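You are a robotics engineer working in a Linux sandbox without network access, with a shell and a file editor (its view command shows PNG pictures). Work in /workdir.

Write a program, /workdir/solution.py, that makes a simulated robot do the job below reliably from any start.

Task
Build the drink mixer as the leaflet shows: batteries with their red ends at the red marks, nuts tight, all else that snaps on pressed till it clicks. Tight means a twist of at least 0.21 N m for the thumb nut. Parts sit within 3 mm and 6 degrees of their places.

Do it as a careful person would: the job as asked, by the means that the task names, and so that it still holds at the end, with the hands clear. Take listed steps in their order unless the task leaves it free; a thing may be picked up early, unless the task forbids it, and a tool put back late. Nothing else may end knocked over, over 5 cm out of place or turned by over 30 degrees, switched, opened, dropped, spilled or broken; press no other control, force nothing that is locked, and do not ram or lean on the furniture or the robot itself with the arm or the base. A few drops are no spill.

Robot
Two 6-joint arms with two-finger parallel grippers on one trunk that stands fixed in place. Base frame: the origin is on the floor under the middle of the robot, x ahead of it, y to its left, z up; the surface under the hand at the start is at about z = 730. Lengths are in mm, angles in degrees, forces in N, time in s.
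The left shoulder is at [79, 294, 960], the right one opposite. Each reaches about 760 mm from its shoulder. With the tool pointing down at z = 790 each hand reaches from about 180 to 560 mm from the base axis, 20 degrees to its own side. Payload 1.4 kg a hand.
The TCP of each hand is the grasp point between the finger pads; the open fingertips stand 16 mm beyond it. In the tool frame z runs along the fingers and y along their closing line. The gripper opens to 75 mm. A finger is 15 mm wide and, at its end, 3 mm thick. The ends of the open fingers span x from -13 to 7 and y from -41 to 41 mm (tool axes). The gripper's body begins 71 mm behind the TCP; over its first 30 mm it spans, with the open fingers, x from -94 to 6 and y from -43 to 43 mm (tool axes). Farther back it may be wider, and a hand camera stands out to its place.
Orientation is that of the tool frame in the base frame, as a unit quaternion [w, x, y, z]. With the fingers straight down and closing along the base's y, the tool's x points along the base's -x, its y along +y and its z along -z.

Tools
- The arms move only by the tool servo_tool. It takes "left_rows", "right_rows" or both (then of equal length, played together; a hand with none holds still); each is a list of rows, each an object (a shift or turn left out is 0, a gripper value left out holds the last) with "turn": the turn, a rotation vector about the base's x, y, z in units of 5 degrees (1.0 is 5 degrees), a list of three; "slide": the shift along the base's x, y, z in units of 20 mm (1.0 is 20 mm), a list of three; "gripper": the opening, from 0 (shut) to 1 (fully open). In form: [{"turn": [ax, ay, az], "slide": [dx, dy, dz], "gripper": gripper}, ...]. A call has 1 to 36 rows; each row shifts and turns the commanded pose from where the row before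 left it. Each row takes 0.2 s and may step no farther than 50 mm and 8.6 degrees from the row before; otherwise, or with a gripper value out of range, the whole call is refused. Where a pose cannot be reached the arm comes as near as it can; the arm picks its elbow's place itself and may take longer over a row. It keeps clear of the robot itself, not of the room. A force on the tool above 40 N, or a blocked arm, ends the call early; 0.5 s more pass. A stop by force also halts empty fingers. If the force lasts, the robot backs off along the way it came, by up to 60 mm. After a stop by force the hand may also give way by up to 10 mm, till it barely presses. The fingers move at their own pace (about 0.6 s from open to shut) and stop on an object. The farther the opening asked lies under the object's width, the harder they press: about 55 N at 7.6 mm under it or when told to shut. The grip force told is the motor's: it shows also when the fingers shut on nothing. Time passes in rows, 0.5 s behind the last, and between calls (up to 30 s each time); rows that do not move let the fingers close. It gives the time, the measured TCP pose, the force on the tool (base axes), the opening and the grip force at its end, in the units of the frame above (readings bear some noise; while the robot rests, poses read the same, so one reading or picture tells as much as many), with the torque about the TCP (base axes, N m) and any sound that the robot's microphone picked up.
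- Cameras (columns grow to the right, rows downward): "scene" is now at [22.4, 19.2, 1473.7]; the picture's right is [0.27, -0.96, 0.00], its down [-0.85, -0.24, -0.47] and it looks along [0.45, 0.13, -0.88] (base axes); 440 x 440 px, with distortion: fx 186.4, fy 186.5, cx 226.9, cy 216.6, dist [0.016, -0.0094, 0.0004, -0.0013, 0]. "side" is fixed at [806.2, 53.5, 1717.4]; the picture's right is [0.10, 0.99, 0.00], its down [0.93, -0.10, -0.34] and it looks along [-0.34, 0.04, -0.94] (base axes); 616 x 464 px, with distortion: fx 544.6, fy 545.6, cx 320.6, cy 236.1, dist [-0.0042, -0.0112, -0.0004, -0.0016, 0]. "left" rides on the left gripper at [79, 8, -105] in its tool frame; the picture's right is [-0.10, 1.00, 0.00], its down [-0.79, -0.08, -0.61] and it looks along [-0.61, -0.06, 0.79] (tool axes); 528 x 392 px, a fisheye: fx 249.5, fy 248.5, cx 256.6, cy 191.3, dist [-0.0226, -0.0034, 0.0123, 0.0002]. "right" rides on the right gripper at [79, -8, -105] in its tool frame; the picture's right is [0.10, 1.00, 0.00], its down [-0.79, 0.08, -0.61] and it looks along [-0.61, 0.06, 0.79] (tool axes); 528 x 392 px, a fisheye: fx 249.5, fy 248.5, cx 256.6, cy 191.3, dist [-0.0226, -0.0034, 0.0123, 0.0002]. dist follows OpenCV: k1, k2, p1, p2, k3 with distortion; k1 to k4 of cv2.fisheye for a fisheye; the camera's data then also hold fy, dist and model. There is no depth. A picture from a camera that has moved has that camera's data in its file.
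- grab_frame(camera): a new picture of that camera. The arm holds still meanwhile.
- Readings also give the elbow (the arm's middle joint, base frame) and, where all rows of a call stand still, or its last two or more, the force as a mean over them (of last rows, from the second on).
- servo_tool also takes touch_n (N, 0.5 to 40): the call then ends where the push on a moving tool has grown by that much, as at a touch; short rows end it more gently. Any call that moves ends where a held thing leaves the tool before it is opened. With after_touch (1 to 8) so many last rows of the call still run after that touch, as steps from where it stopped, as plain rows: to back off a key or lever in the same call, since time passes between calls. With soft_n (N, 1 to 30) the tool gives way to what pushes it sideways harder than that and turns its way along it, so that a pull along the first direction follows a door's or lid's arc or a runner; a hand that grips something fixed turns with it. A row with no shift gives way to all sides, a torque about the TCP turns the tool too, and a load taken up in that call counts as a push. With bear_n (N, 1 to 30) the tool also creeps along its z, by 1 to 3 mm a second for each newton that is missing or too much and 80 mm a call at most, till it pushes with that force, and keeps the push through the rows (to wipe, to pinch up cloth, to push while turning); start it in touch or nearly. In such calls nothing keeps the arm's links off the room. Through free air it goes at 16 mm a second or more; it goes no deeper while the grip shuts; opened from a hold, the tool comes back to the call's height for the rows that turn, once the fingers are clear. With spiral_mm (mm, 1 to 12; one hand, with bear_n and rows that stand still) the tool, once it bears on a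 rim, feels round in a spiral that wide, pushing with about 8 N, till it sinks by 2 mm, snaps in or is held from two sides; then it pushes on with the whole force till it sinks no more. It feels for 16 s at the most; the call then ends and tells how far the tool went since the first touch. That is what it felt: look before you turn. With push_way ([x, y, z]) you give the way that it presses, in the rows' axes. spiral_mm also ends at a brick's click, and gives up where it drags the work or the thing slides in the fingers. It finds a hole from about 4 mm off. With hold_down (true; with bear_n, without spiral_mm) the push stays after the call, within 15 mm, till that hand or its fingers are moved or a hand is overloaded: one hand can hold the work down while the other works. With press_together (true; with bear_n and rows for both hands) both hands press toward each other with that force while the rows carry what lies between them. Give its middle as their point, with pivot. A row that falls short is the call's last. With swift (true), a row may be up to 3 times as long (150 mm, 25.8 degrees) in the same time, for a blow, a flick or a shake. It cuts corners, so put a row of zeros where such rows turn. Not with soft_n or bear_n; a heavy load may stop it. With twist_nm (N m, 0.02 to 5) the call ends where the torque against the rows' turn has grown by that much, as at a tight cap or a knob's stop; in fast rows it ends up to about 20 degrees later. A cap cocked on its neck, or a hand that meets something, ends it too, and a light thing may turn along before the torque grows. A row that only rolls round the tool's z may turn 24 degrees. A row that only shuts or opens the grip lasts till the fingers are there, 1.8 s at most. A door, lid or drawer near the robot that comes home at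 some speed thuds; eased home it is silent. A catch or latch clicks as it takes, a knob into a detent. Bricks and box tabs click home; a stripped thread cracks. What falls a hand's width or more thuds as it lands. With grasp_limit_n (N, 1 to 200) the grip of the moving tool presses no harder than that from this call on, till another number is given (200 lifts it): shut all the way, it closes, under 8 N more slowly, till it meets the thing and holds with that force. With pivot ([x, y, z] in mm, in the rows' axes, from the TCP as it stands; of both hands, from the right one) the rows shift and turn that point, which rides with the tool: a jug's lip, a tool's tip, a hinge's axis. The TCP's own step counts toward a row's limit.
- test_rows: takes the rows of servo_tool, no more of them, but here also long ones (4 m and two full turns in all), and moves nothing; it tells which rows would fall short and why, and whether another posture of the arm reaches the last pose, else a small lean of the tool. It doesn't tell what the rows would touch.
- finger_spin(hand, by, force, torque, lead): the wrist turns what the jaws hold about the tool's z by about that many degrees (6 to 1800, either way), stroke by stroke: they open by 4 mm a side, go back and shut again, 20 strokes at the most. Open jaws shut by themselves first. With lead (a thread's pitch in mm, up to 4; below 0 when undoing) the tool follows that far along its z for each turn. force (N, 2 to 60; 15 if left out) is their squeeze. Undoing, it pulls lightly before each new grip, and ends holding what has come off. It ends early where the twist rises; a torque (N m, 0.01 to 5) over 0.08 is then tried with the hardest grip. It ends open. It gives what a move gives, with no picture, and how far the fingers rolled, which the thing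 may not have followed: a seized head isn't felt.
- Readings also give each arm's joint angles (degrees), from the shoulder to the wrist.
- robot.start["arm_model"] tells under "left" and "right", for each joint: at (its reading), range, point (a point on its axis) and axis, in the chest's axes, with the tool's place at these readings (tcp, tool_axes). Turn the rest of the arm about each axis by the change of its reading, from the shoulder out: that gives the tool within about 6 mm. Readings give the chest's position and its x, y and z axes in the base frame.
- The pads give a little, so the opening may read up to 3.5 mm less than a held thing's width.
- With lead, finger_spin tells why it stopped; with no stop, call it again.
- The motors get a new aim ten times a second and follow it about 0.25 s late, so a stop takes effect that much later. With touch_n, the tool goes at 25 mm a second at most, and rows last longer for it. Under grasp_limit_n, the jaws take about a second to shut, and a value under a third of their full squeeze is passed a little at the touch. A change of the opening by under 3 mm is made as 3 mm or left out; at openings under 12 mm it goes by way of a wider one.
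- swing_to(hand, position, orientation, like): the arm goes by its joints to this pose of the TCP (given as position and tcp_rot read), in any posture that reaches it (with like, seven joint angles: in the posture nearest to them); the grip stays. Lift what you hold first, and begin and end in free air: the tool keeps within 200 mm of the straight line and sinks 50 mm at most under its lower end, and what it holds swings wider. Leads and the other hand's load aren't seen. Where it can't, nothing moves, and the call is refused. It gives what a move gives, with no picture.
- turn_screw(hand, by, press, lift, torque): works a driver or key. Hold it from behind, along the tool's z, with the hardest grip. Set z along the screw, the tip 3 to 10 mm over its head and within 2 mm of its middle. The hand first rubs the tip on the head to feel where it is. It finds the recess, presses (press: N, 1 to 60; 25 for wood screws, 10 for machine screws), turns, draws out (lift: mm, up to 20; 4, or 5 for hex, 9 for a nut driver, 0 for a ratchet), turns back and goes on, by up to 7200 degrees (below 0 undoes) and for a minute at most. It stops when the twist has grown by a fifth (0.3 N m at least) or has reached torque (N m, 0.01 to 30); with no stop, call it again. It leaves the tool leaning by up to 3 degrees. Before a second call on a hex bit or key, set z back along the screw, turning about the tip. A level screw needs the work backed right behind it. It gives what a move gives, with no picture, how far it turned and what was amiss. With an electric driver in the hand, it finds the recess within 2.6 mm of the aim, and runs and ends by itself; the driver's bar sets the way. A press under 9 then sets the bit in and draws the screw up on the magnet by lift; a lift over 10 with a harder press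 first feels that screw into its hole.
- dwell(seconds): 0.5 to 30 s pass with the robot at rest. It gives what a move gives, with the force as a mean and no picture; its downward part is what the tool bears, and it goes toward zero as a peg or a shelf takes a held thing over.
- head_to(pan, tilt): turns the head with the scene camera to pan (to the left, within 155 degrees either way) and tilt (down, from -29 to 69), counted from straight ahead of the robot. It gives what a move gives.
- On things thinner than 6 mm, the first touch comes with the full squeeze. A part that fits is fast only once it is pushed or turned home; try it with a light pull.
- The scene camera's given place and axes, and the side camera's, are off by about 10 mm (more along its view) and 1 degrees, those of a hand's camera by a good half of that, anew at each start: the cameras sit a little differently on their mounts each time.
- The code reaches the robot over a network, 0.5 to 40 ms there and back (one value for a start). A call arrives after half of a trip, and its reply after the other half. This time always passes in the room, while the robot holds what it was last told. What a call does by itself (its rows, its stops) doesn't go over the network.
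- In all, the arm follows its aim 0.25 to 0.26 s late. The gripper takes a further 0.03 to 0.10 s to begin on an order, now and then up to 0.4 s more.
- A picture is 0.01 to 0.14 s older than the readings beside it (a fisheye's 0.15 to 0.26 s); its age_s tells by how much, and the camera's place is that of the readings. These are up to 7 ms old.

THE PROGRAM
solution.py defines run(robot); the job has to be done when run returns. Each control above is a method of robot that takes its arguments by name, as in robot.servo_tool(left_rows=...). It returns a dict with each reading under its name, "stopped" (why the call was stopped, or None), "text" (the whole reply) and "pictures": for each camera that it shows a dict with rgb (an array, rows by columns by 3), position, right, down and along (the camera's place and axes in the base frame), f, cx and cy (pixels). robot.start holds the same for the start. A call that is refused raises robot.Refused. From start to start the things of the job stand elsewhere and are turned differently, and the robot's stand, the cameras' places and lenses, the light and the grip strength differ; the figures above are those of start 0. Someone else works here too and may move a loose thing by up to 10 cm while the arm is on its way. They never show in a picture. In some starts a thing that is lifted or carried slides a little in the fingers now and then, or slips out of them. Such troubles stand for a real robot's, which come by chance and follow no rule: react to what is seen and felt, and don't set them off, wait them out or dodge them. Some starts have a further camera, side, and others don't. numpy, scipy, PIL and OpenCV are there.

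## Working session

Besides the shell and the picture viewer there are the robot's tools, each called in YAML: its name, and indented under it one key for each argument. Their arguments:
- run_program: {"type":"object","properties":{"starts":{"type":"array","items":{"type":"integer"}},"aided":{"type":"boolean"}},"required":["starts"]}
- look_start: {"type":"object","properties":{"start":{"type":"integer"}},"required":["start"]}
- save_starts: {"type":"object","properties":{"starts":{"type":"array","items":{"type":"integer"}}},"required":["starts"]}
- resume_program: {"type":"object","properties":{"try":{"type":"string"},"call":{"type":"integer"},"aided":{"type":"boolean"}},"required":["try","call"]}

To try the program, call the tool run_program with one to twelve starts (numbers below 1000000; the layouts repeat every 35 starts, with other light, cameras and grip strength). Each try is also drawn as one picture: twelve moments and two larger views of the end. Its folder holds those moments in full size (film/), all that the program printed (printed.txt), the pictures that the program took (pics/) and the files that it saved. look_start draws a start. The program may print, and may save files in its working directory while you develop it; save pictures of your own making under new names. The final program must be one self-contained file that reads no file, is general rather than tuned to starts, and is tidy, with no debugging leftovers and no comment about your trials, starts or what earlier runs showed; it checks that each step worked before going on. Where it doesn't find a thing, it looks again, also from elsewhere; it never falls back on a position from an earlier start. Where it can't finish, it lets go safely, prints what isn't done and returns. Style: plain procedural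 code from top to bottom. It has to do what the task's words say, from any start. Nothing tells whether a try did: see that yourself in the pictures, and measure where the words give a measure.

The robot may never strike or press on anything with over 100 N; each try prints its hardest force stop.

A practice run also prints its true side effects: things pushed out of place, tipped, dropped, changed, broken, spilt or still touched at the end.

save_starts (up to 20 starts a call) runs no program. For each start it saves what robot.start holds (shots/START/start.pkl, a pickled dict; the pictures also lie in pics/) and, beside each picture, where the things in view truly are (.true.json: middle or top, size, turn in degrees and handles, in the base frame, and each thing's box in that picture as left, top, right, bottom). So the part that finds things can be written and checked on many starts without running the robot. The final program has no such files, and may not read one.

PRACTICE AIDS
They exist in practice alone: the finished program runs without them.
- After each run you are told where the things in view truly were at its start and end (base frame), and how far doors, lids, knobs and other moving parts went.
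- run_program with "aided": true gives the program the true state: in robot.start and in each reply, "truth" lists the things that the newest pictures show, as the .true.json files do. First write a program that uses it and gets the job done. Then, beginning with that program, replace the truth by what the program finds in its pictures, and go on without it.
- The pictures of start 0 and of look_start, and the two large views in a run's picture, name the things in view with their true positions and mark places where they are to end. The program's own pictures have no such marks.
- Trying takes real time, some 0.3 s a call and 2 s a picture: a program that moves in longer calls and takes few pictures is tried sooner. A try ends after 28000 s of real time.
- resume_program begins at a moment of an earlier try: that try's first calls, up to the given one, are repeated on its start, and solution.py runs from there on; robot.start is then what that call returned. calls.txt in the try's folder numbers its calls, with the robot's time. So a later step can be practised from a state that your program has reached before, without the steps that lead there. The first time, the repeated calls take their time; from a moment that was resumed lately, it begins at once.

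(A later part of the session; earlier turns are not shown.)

run_program:
  starts: [12,13,14,15,16,17,18,19,20,21,22,23]

```text
start 12: the program ran to its end; ended at 72 s after 54 calls; force stops 0; side effects: none; picture: runs/027_start12/film.png
truly, at the start (base frame, mm): mixer base middle [501.0, 24.0, 815.0], turned -91.0 degrees; drip dish middle [553.0, 336.0, 736.0], turned 3.0 degrees; steel beaker middle [550.0, 208.0, 775.0], turned 86.0 degrees; motor bridge middle [254.0, -52.0, 736.0], turned 91.0 degrees; post sleeve middle [425.0, -297.0, 795.0], turned -90.0 degrees; buffer ring middle [340.0, 160.0, 734.0], turned -64.0 degrees; post sleeve middle [475.0, -297.0, 795.0], turned -90.0 degrees; buffer ring middle [383.0, -175.0, 734.0], turned 179.0 degrees; whisk middle [671.0, -278.0, 786.0], turned 53.0 degrees; mixer battery middle [386.0, 238.0, 741.0], turned 96.0 degrees; mixer battery middle [242.0, 189.0, 737.0], turned 79.0 degrees; mixer battery middle [659.0, 313.0, 737.0], turned 120.0 degrees; mixer battery middle [347.0, 87.0, 737.0], turned 175.0 degrees; thumb nut middle [289.0, -219.0, 737.0], turned -117.0 degrees; thumb nut middle [342.0, -197.0, 737.0], turned 82.0 degrees; battery cover middle [438.0, 341.0, 740.0], turned -77.0 degrees
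truly, at the end (base frame, mm): mixer base middle [501.0, 24.0, 815.0], turned -91.0 degrees; drip dish middle [553.0, 336.0, 736.0], turned 3.0 degrees; steel beaker middle [550.0, 208.0, 775.0], turned 86.0 degrees; motor bridge middle [254.0, -52.0, 736.0], turned 91.0 degrees; post sleeve middle [425.0, -297.0, 795.0], turned -90.0 degrees; buffer ring middle [340.0, 160.0, 734.0], turned -64.0 degrees; post sleeve middle [475.0, -297.0, 795.0], turned -90.0 degrees; buffer ring middle [383.0, -175.0, 734.0], turned 179.0 degrees; whisk middle [671.0, -278.0, 786.0], turned 53.0 degrees; mixer battery middle [386.0, 238.0, 741.0], turned 96.0 degrees; mixer battery middle [242.0, 189.0, 737.0], turned 79.0 degrees; mixer battery middle [659.0, 313.0, 737.0], turned 120.0 degrees; mixer battery middle [347.0, 87.0, 737.0], turned 175.0 degrees; thumb nut middle [289.0, -219.0, 737.0], turned -117.0 degrees; thumb nut middle [342.0, -197.0, 737.0], turned 82.0 degrees; battery cover middle [438.0, 341.0, 740.0], turned -77.0 degrees
stopped for a look

start 13: the program ran to its end; ended at 74 s after 54 calls; force stops 0; side effects: none; picture: runs/027_start13/film.png
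truly, at the start (base frame, mm): mixer base middle [583.0, 20.0, 815.0], turned -91.0 degrees; drip dish middle [603.0, 319.0, 736.0], turned 31.0 degrees; steel beaker middle [701.0, 233.0, 775.0], turned 171.0 degrees; motor bridge middle [492.0, -152.0, 736.0], turned 1.0 degrees; post sleeve middle [525.0, -297.0, 795.0], turned -90.0 degrees; buffer ring middle [718.0, 27.0, 734.0], turned -131.0 degrees; post sleeve middle [575.0, -297.0, 795.0], turned -90.0 degrees; buffer ring middle [358.0, -12.0, 734.0], turned -12.0 degrees; whisk middle [460.0, -64.0, 786.0], turned -171.0 degrees; mixer battery middle [419.0, 15.0, 737.0], turned -20.0 degrees; mixer battery middle [779.0, 267.0, 737.0], turned 129.0 degrees; mixer battery middle [374.0, 202.0, 737.0], turned 147.0 degrees; mixer battery middle [499.0, 356.0, 737.0], turned -167.0 degrees; thumb nut middle [333.0, -156.0, 737.0], turned -104.0 degrees; thumb nut middle [527.0, -218.0, 737.0], turned 66.0 degrees; battery cover middle [413.0, 106.0, 740.0], turned 86.0 degrees
truly, at the end (base frame, mm): mixer base middle [583.0, 20.0, 815.0], turned -91.0 degrees; drip dish middle [603.0, 319.0, 736.0], turned 31.0 degrees; steel beaker middle [701.0, 233.0, 775.0], turned 171.0 degrees; motor bridge middle [492.0, -152.0, 736.0], turned 1.0 degrees; post sleeve middle [525.0, -297.0, 795.0], turned -90.0 degrees; buffer ring middle [718.0, 27.0, 734.0], turned -131.0 degrees; post sleeve middle [575.0, -297.0, 795.0], turned -90.0 degrees; buffer ring middle [358.0, -12.0, 734.0], turned -12.0 degrees; whisk middle [460.0, -64.0, 786.0], turned -171.0 degrees; mixer battery middle [419.0, 15.0, 737.0], turned -20.0 degrees; mixer battery middle [779.0, 267.0, 737.0], turned 129.0 degrees; mixer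 battery middle [374.0, 202.0, 737.0], turned 147.0 degrees; mixer battery middle [499.0, 356.0, 737.0], turned -167.0 degrees; thumb nut middle [333.0, -156.0, 737.0], turned -104.0 degrees; thumb nut middle [527.0, -218.0, 737.0], turned 66.0 degrees; battery cover middle [413.0, 106.0, 740.0], turned 86.0 degrees
stopped for a look

start 14: the program ran to its end; ended at 74 s after 54 calls; force stops 0; side effects: none; picture: runs/027_start14/film.png
truly, at the start (base frame, mm): mixer base middle [531.0, -69.0, 815.0], turned -92.0 degrees; drip dish middle [650.0, 227.0, 736.0], turned -142.0 degrees; steel beaker middle [560.0, 122.0, 775.0], turned -78.0 degrees; motor bridge middle [263.0, -424.0, 736.0], turned -90.0 degrees; post sleeve middle [425.0, -397.0, 795.0], turned -90.0 degrees; buffer ring middle [249.0, 185.0, 734.0], turned -160.0 degrees; post sleeve middle [475.0, -397.0, 795.0], turned -90.0 degrees; buffer ring middle [366.0, -10.0, 734.0], turned -149.0 degrees; whisk middle [402.0, -198.0, 786.0], turned 165.0 degrees; mixer battery middle [287.0, 3.0, 737.0], turned -126.0 degrees; mixer battery middle [272.0, 121.0, 737.0], turned 60.0 degrees; mixer battery middle [357.0, 50.0, 737.0], turned 32.0 degrees; mixer battery middle [561.0, 208.0, 737.0], turned -123.0 degrees; thumb nut middle [393.0, -343.0, 737.0], turned 17.0 degrees; thumb nut middle [493.0, -333.0, 737.0], turned -89.0 degrees; battery cover middle [422.0, 213.0, 740.0], turned -81.0 degrees
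truly, at the end (base frame, mm): mixer base middle [531.0, -69.0, 815.0], turned -92.0 degrees; drip dish middle [650.0, 227.0, 736.0], turned -142.0 degrees; steel beaker middle [560.0, 122.0, 775.0], turned -78.0 degrees; motor bridge middle [263.0, -424.0, 736.0], turned -90.0 degrees; post sleeve middle [425.0, -397.0, 795.0], turned -90.0 degrees; buffer ring middle [249.0, 185.0, 734.0], turned -160.0 degrees; post sleeve middle [475.0, -397.0, 795.0], turned -90.0 degrees; buffer ring middle [366.0, -10.0, 734.0], turned -149.0 degrees; whisk middle [402.0, -198.0, 786.0], turned 165.0 degrees; mixer battery middle [287.0, 3.0, 737.0], turned -126.0 degrees; mixer battery middle [272.0, 121.0, 737.0], turned 60.0 degrees; mixer battery middle [357.0, 50.0, 737.0], turned 32.0 degrees; mixer battery middle [561.0, 208.0, 737.0], turned -123.0 degrees; thumb nut middle [393.0, -343.0, 737.0], turned 17.0 degrees; thumb nut middle [493.0, -333.0, 737.0], turned -89.0 degrees; battery cover middle [422.0, 213.0, 740.0], turned -81.0 degrees
stopped for a look

start 15: the program ran to its end; ended at 74 s after 54 calls; force stops 0; side effects: none; picture: runs/027_start15/film.png
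truly, at the start (base frame, mm): mixer base middle [457.0, 71.0, 815.0], turned -91.0 degrees; drip dish middle [742.0, 353.0, 736.0], turned 134.0 degrees; steel beaker middle [546.0, 378.0, 775.0], turned -90.0 degrees; motor bridge middle [243.0, 56.0, 736.0], turned -146.0 degrees; post sleeve middle [425.0, -247.0, 795.0], turned -90.0 degrees; buffer ring middle [533.0, -123.0, 734.0], turned 102.0 degrees; post sleeve middle [475.0, -247.0, 795.0], turned -90.0 degrees; buffer ring middle [358.0, -186.0, 734.0], turned 29.0 degrees; whisk middle [678.0, -221.0, 786.0], turned 86.0 degrees; mixer battery middle [300.0, 397.0, 737.0], turned 66.0 degrees; mixer battery middle [550.0, 307.0, 737.0], turned 179.0 degrees; mixer battery middle [264.0, 303.0, 737.0], turned 8.0 degrees; mixer battery middle [307.0, 219.0, 737.0], turned 5.0 degrees; thumb nut middle [240.0, -261.0, 737.0], turned 68.0 degrees; thumb nut middle [382.0, -121.0, 737.0], turned 140.0 degrees; battery cover middle [436.0, 340.0, 740.0], turned -95.0 degrees
truly, at the end (base frame, mm): mixer base middle [457.0, 71.0, 815.0], turned -91.0 degrees; drip dish middle [742.0, 353.0, 736.0], turned 134.0 degrees; steel beaker middle [546.0, 378.0, 775.0], turned -90.0 degrees; motor bridge middle [243.0, 56.0, 736.0], turned -146.0 degrees; post sleeve middle [425.0, -247.0, 795.0], turned -90.0 degrees; buffer ring middle [533.0, -123.0, 734.0], turned 102.0 degrees; post sleeve middle [475.0, -247.0, 795.0], turned -90.0 degrees; buffer ring middle [358.0, -186.0, 734.0], turned 29.0 degrees; whisk middle [678.0, -221.0, 786.0], turned 86.0 degrees; mixer battery middle [300.0, 397.0, 737.0], turned 66.0 degrees; mixer battery middle [550.0, 307.0, 737.0], turned 179.0 degrees; mixer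 battery middle [264.0, 303.0, 737.0], turned 8.0 degrees; mixer battery middle [307.0, 219.0, 737.0], turned 5.0 degrees; thumb nut middle [240.0, -261.0, 737.0], turned 68.0 degrees; thumb nut middle [382.0, -121.0, 737.0], turned 140.0 degrees; battery cover middle [436.0, 340.0, 740.0], turned -95.0 degrees
stopped for a look

start 16: the program ran to its end; ended at 72 s after 54 calls; force stops 0; side effects: none; picture: runs/027_start16/film.png
truly, at the start (base frame, mm): mixer base middle [610.0, -74.0, 815.0], turned -85.0 degrees; drip dish middle [796.0, 192.0, 736.0], turned -20.0 degrees; steel beaker middle [657.0, 111.0, 775.0], turned -84.0 degrees; motor bridge middle [496.0, -270.0, 736.0], turned 1.0 degrees; post sleeve middle [525.0, -397.0, 795.0], turned -90.0 degrees; buffer ring middle [481.0, -165.0, 734.0], turned 119.0 degrees; post sleeve middle [575.0, -397.0, 795.0], turned -90.0 degrees; buffer ring middle [551.0, -352.0, 734.0], turned 22.0 degrees; whisk middle [331.0, -196.0, 786.0], turned -111.0 degrees; mixer battery middle [355.0, 61.0, 737.0], turned -64.0 degrees; mixer battery middle [416.0, 68.0, 737.0], turned 147.0 degrees; mixer battery middle [419.0, -20.0, 737.0], turned -168.0 degrees; mixer battery middle [381.0, 138.0, 737.0], turned -40.0 degrees; thumb nut middle [405.0, -337.0, 737.0], turned 99.0 degrees; thumb nut middle [480.0, -332.0, 737.0], turned -63.0 degrees; battery cover middle [538.0, 191.0, 740.0], turned -91.0 degrees
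truly, at the end (base frame, mm): mixer base middle [610.0, -74.0, 815.0], turned -85.0 degrees; drip dish middle [796.0, 192.0, 736.0], turned -20.0 degrees; steel beaker middle [657.0, 111.0, 775.0], turned -84.0 degrees; motor bridge middle [496.0, -270.0, 736.0], turned 1.0 degrees; post sleeve middle [525.0, -397.0, 795.0], turned -90.0 degrees; buffer ring middle [481.0, -165.0, 734.0], turned 119.0 degrees; post sleeve middle [575.0, -397.0, 795.0], turned -90.0 degrees; buffer ring middle [551.0, -352.0, 734.0], turned 22.0 degrees; whisk middle [331.0, -196.0, 786.0], turned -111.0 degrees; mixer battery middle [355.0, 61.0, 737.0], turned -64.0 degrees; mixer battery middle [416.0, 68.0, 737.0], turned 147.0 degrees; mixer battery middle [419.0, -20.0, 737.0], turned -168.0 degrees; mixer battery middle [381.0, 138.0, 737.0], turned -40.0 degrees; thumb nut middle [405.0, -337.0, 737.0], turned 99.0 degrees; thumb nut middle [480.0, -332.0, 737.0], turned -63.0 degrees; battery cover middle [538.0, 191.0, 740.0], turned -91.0 degrees
stopped for a look

start 17: the program ran to its end; ended at 73 s after 54 calls; force stops 0; side effects: none; picture: runs/027_start17/film.png
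truly, at the start (base frame, mm): mixer base middle [510.0, -83.0, 815.0], turned -87.0 degrees; drip dish middle [648.0, 226.0, 736.0], turned -90.0 degrees; steel beaker middle [801.0, 173.0, 775.0], turned -88.0 degrees; motor bridge middle [516.0, -308.0, 736.0], turned -24.0 degrees; post sleeve middle [475.0, -397.0, 795.0], turned -90.0 degrees; buffer ring middle [623.0, -33.0, 734.0], turned 22.0 degrees; post sleeve middle [525.0, -397.0, 795.0], turned -90.0 degrees; buffer ring middle [367.0, -2.0, 734.0], turned 44.0 degrees; whisk middle [691.0, -399.0, 786.0], turned -14.0 degrees; mixer battery middle [613.0, 146.0, 737.0], turned 137.0 degrees; mixer battery middle [273.0, -6.0, 737.0], turned -74.0 degrees; mixer battery middle [380.0, -137.0, 737.0], turned -62.0 degrees; mixer battery middle [346.0, -62.0, 737.0], turned 59.0 degrees; thumb nut middle [274.0, -145.0, 737.0], turned 126.0 degrees; thumb nut middle [317.0, -241.0, 737.0], turned -126.0 degrees; battery cover middle [477.0, 230.0, 740.0], turned -100.0 degrees
truly, at the end (base frame, mm): mixer base middle [510.0, -83.0, 815.0], turned -87.0 degrees; drip dish middle [648.0, 226.0, 736.0], turned -90.0 degrees; steel beaker middle [801.0, 173.0, 775.0], turned -88.0 degrees; motor bridge middle [516.0, -308.0, 736.0], turned -24.0 degrees; post sleeve middle [475.0, -397.0, 795.0], turned -90.0 degrees; buffer ring middle [623.0, -33.0, 734.0], turned 22.0 degrees; post sleeve middle [525.0, -397.0, 795.0], turned -90.0 degrees; buffer ring middle [367.0, -2.0, 734.0], turned 44.0 degrees; whisk middle [691.0, -399.0, 786.0], turned -14.0 degrees; mixer battery middle [613.0, 146.0, 737.0], turned 137.0 degrees; mixer battery middle [273.0, -6.0, 737.0], turned -74.0 degrees;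 mixer battery middle [380.0, -137.0, 737.0], turned -62.0 degrees; mixer battery middle [346.0, -62.0, 737.0], turned 59.0 degrees; thumb nut middle [274.0, -145.0, 737.0], turned 126.0 degrees; thumb nut middle [317.0, -241.0, 737.0], turned -126.0 degrees; battery cover middle [477.0, 230.0, 740.0], turned -100.0 degrees
stopped for a look

start 18: the program ran to its end; ended at 74 s after 54 calls; force stops 0; side effects: none; picture: runs/027_start18/film.png
truly, at the start (base frame, mm): mixer base middle [481.0, 26.0, 815.0], turned -89.0 degrees; drip dish middle [573.0, 291.0, 736.0], turned -93.0 degrees; steel beaker middle [529.0, 214.0, 775.0], turned -90.0 degrees; motor bridge middle [267.0, -39.0, 736.0], turned -161.0 degrees; post sleeve middle [425.0, -297.0, 795.0], turned -90.0 degrees; buffer ring middle [299.0, 351.0, 734.0], turned 27.0 degrees; post sleeve middle [475.0, -297.0, 795.0], turned -90.0 degrees; buffer ring middle [616.0, -132.0, 734.0], turned 85.0 degrees; whisk middle [640.0, -227.0, 786.0], turned -178.0 degrees; mixer battery middle [289.0, 208.0, 737.0], turned 116.0 degrees; mixer battery middle [345.0, 172.0, 737.0], turned -109.0 degrees; mixer battery middle [289.0, 104.0, 737.0], turned -34.0 degrees; mixer battery middle [284.0, 277.0, 737.0], turned 178.0 degrees; thumb nut middle [331.0, -176.0, 737.0], turned -122.0 degrees; thumb nut middle [535.0, -240.0, 737.0], turned -4.0 degrees; battery cover middle [441.0, 301.0, 740.0], turned -97.0 degrees
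truly, at the end (base frame, mm): mixer base middle [481.0, 26.0, 815.0], turned -89.0 degrees; drip dish middle [573.0, 291.0, 736.0], turned -93.0 degrees; steel beaker middle [529.0, 214.0, 775.0], turned -90.0 degrees; motor bridge middle [267.0, -39.0, 736.0], turned -161.0 degrees; post sleeve middle [425.0, -297.0, 795.0], turned -90.0 degrees; buffer ring middle [299.0, 351.0, 734.0], turned 27.0 degrees; post sleeve middle [475.0, -297.0, 795.0], turned -90.0 degrees; buffer ring middle [616.0, -132.0, 734.0], turned 85.0 degrees; whisk middle [640.0, -227.0, 786.0], turned -178.0 degrees; mixer battery middle [289.0, 208.0, 737.0], turned 116.0 degrees; mixer battery middle [345.0, 172.0, 737.0], turned -109.0 degrees; mixer battery middle [289.0, 104.0, 737.0], turned -34.0 degrees; mixer battery middle [284.0, 277.0, 737.0], turned 178.0 degrees; thumb nut middle [331.0, -176.0, 737.0], turned -122.0 degrees; thumb nut middle [535.0, -240.0, 737.0], turned -4.0 degrees; battery cover middle [441.0, 301.0, 740.0], turned -97.0 degrees
stopped for a look

start 19: the program ran to its end; ended at 72 s after 54 calls; force stops 0; side effects: none; picture: runs/027_start19/film.png
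truly, at the start (base frame, mm): mixer base middle [536.0, 107.0, 815.0], turned 80.0 degrees; drip dish middle [697.0, 399.0, 736.0], turned -122.0 degrees; steel beaker middle [620.0, 308.0, 775.0], turned -82.0 degrees; motor bridge middle [641.0, -203.0, 736.0], turned 94.0 degrees; post sleeve middle [475.0, -197.0, 795.0], turned -90.0 degrees; buffer ring middle [387.0, 30.0, 734.0], turned 98.0 degrees; post sleeve middle [525.0, -197.0, 795.0], turned -90.0 degrees; buffer ring middle [387.0, 233.0, 734.0], turned 174.0 degrees; whisk middle [429.0, -190.0, 786.0], turned 174.0 degrees; mixer battery middle [430.0, 441.0, 737.0], turned -131.0 degrees; mixer battery middle [333.0, 180.0, 737.0], turned 40.0 degrees; mixer battery middle [501.0, 340.0, 741.0], turned -87.0 degrees; mixer battery middle [534.0, 313.0, 741.0], turned -91.0 degrees; thumb nut middle [448.0, -69.0, 737.0], turned 64.0 degrees; thumb nut middle [358.0, -92.0, 737.0], turned -60.0 degrees; battery cover middle [313.0, 393.0, 740.0], turned 101.0 degrees
truly, at the end (base frame, mm): mixer base middle [536.0, 107.0, 815.0], turned 80.0 degrees; drip dish middle [697.0, 399.0, 736.0], turned -122.0 degrees; steel beaker middle [620.0, 308.0, 775.0], turned -82.0 degrees; motor bridge middle [641.0, -203.0, 736.0], turned 94.0 degrees; post sleeve middle [475.0, -197.0, 795.0], turned -90.0 degrees; buffer ring middle [387.0, 30.0, 734.0], turned 98.0 degrees; post sleeve middle [525.0, -197.0, 795.0], turned -90.0 degrees; buffer ring middle [387.0, 233.0, 734.0], turned 174.0 degrees; whisk middle [429.0, -190.0, 786.0], turned 174.0 degrees; mixer battery middle [430.0, 441.0, 737.0], turned -131.0 degrees; mixer battery middle [333.0, 180.0, 737.0], turned 40.0 degrees; mixer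 battery middle [501.0, 340.0, 741.0], turned -87.0 degrees; mixer battery middle [534.0, 313.0, 741.0], turned -91.0 degrees; thumb nut middle [448.0, -69.0, 737.0], turned 64.0 degrees; thumb nut middle [358.0, -92.0, 737.0], turned -60.0 degrees; battery cover middle [313.0, 393.0, 740.0], turned 101.0 degrees
stopped for a look

start 20: the program ran to its end; ended at 72 s after 54 calls; force stops 0; side effects: none; picture: runs/027_start20/film.png
truly, at the start (base frame, mm): mixer base middle [527.0, 182.0, 815.0], turned -93.0 degrees; drip dish middle [716.0, 460.0, 736.0], turned -75.0 degrees; steel beaker middle [313.0, 318.0, 775.0], turned 57.0 degrees; motor bridge middle [499.0, -6.0, 736.0], turned 2.0 degrees; post sleeve middle [475.0, -147.0, 795.0], turned -90.0 degrees; buffer ring middle [381.0, 190.0, 734.0], turned -113.0 degrees; post sleeve middle [525.0, -147.0, 795.0], turned -90.0 degrees; buffer ring middle [633.0, -26.0, 734.0], turned 16.0 degrees; whisk middle [355.0, 110.0, 786.0], turned -128.0 degrees; mixer battery middle [716.0, 371.0, 737.0], turned 131.0 degrees; mixer battery middle [643.0, 217.0, 737.0], turned -120.0 degrees; mixer battery middle [501.0, 368.0, 741.0], turned 90.0 degrees; mixer battery middle [380.0, 230.0, 737.0], turned -176.0 degrees; thumb nut middle [290.0, -65.0, 737.0], turned 31.0 degrees; thumb nut middle [388.0, -171.0, 737.0], turned 113.0 degrees; battery cover middle [470.0, 480.0, 740.0], turned -97.0 degrees
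truly, at the end (base frame, mm): mixer base middle [527.0, 182.0, 815.0], turned -93.0 degrees; drip dish middle [716.0, 460.0, 736.0], turned -75.0 degrees; steel beaker middle [313.0, 318.0, 775.0], turned 57.0 degrees; motor bridge middle [499.0, -6.0, 736.0], turned 2.0 degrees; post sleeve middle [475.0, -147.0, 795.0], turned -90.0 degrees; buffer ring middle [381.0, 190.0, 734.0], turned -113.0 degrees; post sleeve middle [525.0, -147.0, 795.0], turned -90.0 degrees; buffer ring middle [633.0, -26.0, 734.0], turned 16.0 degrees; whisk middle [355.0, 110.0, 786.0], turned -128.0 degrees; mixer battery middle [716.0, 371.0, 737.0], turned 131.0 degrees; mixer battery middle [643.0, 217.0, 737.0], turned -120.0 degrees; mixer battery middle [501.0, 368.0, 741.0], turned 90.0 degrees; mixer battery middle [380.0, 230.0, 737.0], turned -176.0 degrees; thumb nut middle [290.0, -65.0, 737.0], turned 31.0 degrees; thumb nut middle [388.0, -171.0, 737.0], turned 113.0 degrees; battery cover middle [470.0, 480.0, 740.0], turned -97.0 degrees
stopped for a look

start 21: the program ran to its end; ended at 73 s after 54 calls; force stops 0; side effects: none; picture: runs/027_start21/film.png
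truly, at the start (base frame, mm): mixer base middle [490.0, 28.0, 815.0], turned -90.0 degrees; drip dish middle [538.0, 304.0, 736.0], turned -89.0 degrees; steel beaker middle [567.0, 209.0, 775.0], turned -83.0 degrees; motor bridge middle [555.0, -198.0, 736.0], turned -113.0 degrees; post sleeve middle [425.0, -297.0, 795.0], turned -90.0 degrees; buffer ring middle [282.0, 152.0, 734.0], turned 155.0 degrees; post sleeve middle [475.0, -297.0, 795.0], turned -90.0 degrees; buffer ring middle [430.0, -186.0, 734.0], turned 33.0 degrees; whisk middle [347.0, -326.0, 786.0], turned -73.0 degrees; mixer battery middle [344.0, -103.0, 737.0], turned -143.0 degrees; mixer battery middle [310.0, 92.0, 737.0], turned 91.0 degrees; mixer battery middle [346.0, 357.0, 737.0], turned 7.0 degrees; mixer battery middle [280.0, 219.0, 737.0], turned -55.0 degrees; thumb nut middle [183.0, -124.0, 737.0], turned -125.0 degrees; thumb nut middle [403.0, -135.0, 737.0], turned 12.0 degrees; battery cover middle [429.0, 288.0, 740.0], turned -92.0 degrees
truly, at the end (base frame, mm): mixer base middle [490.0, 28.0, 815.0], turned -90.0 degrees; drip dish middle [538.0, 304.0, 736.0], turned -89.0 degrees; steel beaker middle [567.0, 209.0, 775.0], turned -83.0 degrees; motor bridge middle [555.0, -198.0, 736.0], turned -113.0 degrees; post sleeve middle [425.0, -297.0, 795.0], turned -90.0 degrees; buffer ring middle [282.0, 152.0, 734.0], turned 155.0 degrees; post sleeve middle [475.0, -297.0, 795.0], turned -90.0 degrees; buffer ring middle [430.0, -186.0, 734.0], turned 33.0 degrees; whisk middle [347.0, -326.0, 786.0], turned -73.0 degrees; mixer battery middle [344.0, -103.0, 737.0], turned -143.0 degrees; mixer battery middle [310.0, 92.0, 737.0], turned 91.0 degrees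; mixer battery middle [346.0, 357.0, 737.0], turned 7.0 degrees; mixer battery middle [280.0, 219.0, 737.0], turned -55.0 degrees; thumb nut middle [183.0, -124.0, 737.0], turned -125.0 degrees; thumb nut middle [403.0, -135.0, 737.0], turned 12.0 degrees; battery cover middle [429.0, 288.0, 740.0], turned -92.0 degrees
stopped for a look

start 22: the program ran to its end; ended at 71 s after 54 calls; force stops 0; side effects: none; picture: runs/027_start22/film.png
truly, at the start (base frame, mm): mixer base middle [465.0, 139.0, 815.0], turned 179.0 degrees; drip dish middle [716.0, 363.0, 736.0], turned -14.0 degrees; steel beaker middle [624.0, 266.0, 775.0], turned 173.0 degrees; motor bridge middle [408.0, -57.0, 736.0], turned -86.0 degrees; post sleeve middle [475.0, -247.0, 795.0], turned -90.0 degrees; buffer ring middle [282.0, -13.0, 734.0], turned 100.0 degrees; post sleeve middle [525.0, -247.0, 795.0], turned -90.0 degrees; buffer ring middle [606.0, -116.0, 734.0], turned -125.0 degrees; whisk middle [479.0, -95.0, 786.0], turned -5.0 degrees; mixer battery middle [363.0, 403.0, 737.0], turned 117.0 degrees; mixer battery middle [352.0, 270.0, 737.0], turned -55.0 degrees; mixer battery middle [603.0, 14.0, 737.0], turned -22.0 degrees; mixer battery middle [533.0, 268.0, 741.0], turned -90.0 degrees; thumb nut middle [356.0, -302.0, 737.0], turned 74.0 degrees; thumb nut middle [513.0, -173.0, 737.0], turned 106.0 degrees; battery cover middle [485.0, 349.0, 740.0], turned -85.0 degrees
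truly, at the end (base frame, mm): mixer base middle [465.0, 139.0, 815.0], turned 179.0 degrees; drip dish middle [716.0, 363.0, 736.0], turned -14.0 degrees; steel beaker middle [624.0, 266.0, 775.0], turned 173.0 degrees; motor bridge middle [408.0, -57.0, 736.0], turned -86.0 degrees; post sleeve middle [475.0, -247.0, 795.0], turned -90.0 degrees; buffer ring middle [282.0, -13.0, 734.0], turned 100.0 degrees; post sleeve middle [525.0, -247.0, 795.0], turned -90.0 degrees; buffer ring middle [606.0, -116.0, 734.0], turned -125.0 degrees; whisk middle [479.0, -95.0, 786.0], turned -5.0 degrees; mixer battery middle [363.0, 403.0, 737.0], turned 117.0 degrees; mixer battery middle [352.0, 270.0, 737.0], turned -55.0 degrees; mixer battery middle [603.0, 14.0, 737.0], turned -22.0 degrees; mixer battery middle [533.0, 268.0, 741.0], turned -90.0 degrees; thumb nut middle [356.0, -302.0, 737.0], turned 74.0 degrees; thumb nut middle [513.0, -173.0, 737.0], turned 106.0 degrees; battery cover middle [485.0, 349.0, 740.0], turned -85.0 degrees
stopped for a look

start 23: the program ran to its end; ended at 72 s after 54 calls; force stops 0; side effects: none; picture: runs/027_start23/film.png
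truly, at the start (base frame, mm): mixer base middle [540.0, 178.0, 815.0], turned -90.0 degrees; drip dish middle [595.0, 466.0, 736.0], turned 109.0 degrees; steel beaker middle [621.0, 363.0, 775.0], turned 47.0 degrees; motor bridge middle [495.0, -3.0, 736.0], turned -12.0 degrees; post sleeve middle [475.0, -147.0, 795.0], turned -90.0 degrees; buffer ring middle [532.0, -99.0, 734.0], turned -53.0 degrees; post sleeve middle [525.0, -147.0, 795.0], turned -90.0 degrees; buffer ring middle [280.0, 397.0, 734.0], turned 75.0 degrees; whisk middle [618.0, 1.0, 786.0], turned 146.0 degrees; mixer battery middle [276.0, 299.0, 737.0], turned -150.0 degrees; mixer battery middle [376.0, 224.0, 737.0], turned 111.0 degrees; mixer battery middle [361.0, 311.0, 737.0], turned 167.0 degrees; mixer battery middle [386.0, 114.0, 737.0], turned 123.0 degrees; thumb nut middle [251.0, 53.0, 737.0], turned 36.0 degrees; thumb nut middle [415.0, -144.0, 737.0], turned -44.0 degrees; battery cover middle [486.0, 477.0, 740.0], turned -179.0 degrees
truly, at the end (base frame, mm): mixer base middle [540.0, 178.0, 815.0], turned -90.0 degrees; drip dish middle [595.0, 466.0, 736.0], turned 109.0 degrees; steel beaker middle [621.0, 363.0, 775.0], turned 47.0 degrees; motor bridge middle [495.0, -3.0, 736.0], turned -12.0 degrees; post sleeve middle [475.0, -147.0, 795.0], turned -90.0 degrees; buffer ring middle [532.0, -99.0, 734.0], turned -53.0 degrees; post sleeve middle [525.0, -147.0, 795.0], turned -90.0 degrees; buffer ring middle [280.0, 397.0, 734.0], turned 75.0 degrees; whisk middle [618.0, 1.0, 786.0], turned 146.0 degrees; mixer battery middle [276.0, 299.0, 737.0], turned -150.0 degrees; mixer battery middle [376.0, 224.0, 737.0], turned 111.0 degrees; mixer battery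 middle [361.0, 311.0, 737.0], turned 167.0 degrees; mixer battery middle [386.0, 114.0, 737.0], turned 123.0 degrees; thumb nut middle [251.0, 53.0, 737.0], turned 36.0 degrees; thumb nut middle [415.0, -144.0, 737.0], turned -44.0 degrees; battery cover middle [486.0, 477.0, 740.0], turned -179.0 degrees
stopped for a look
```

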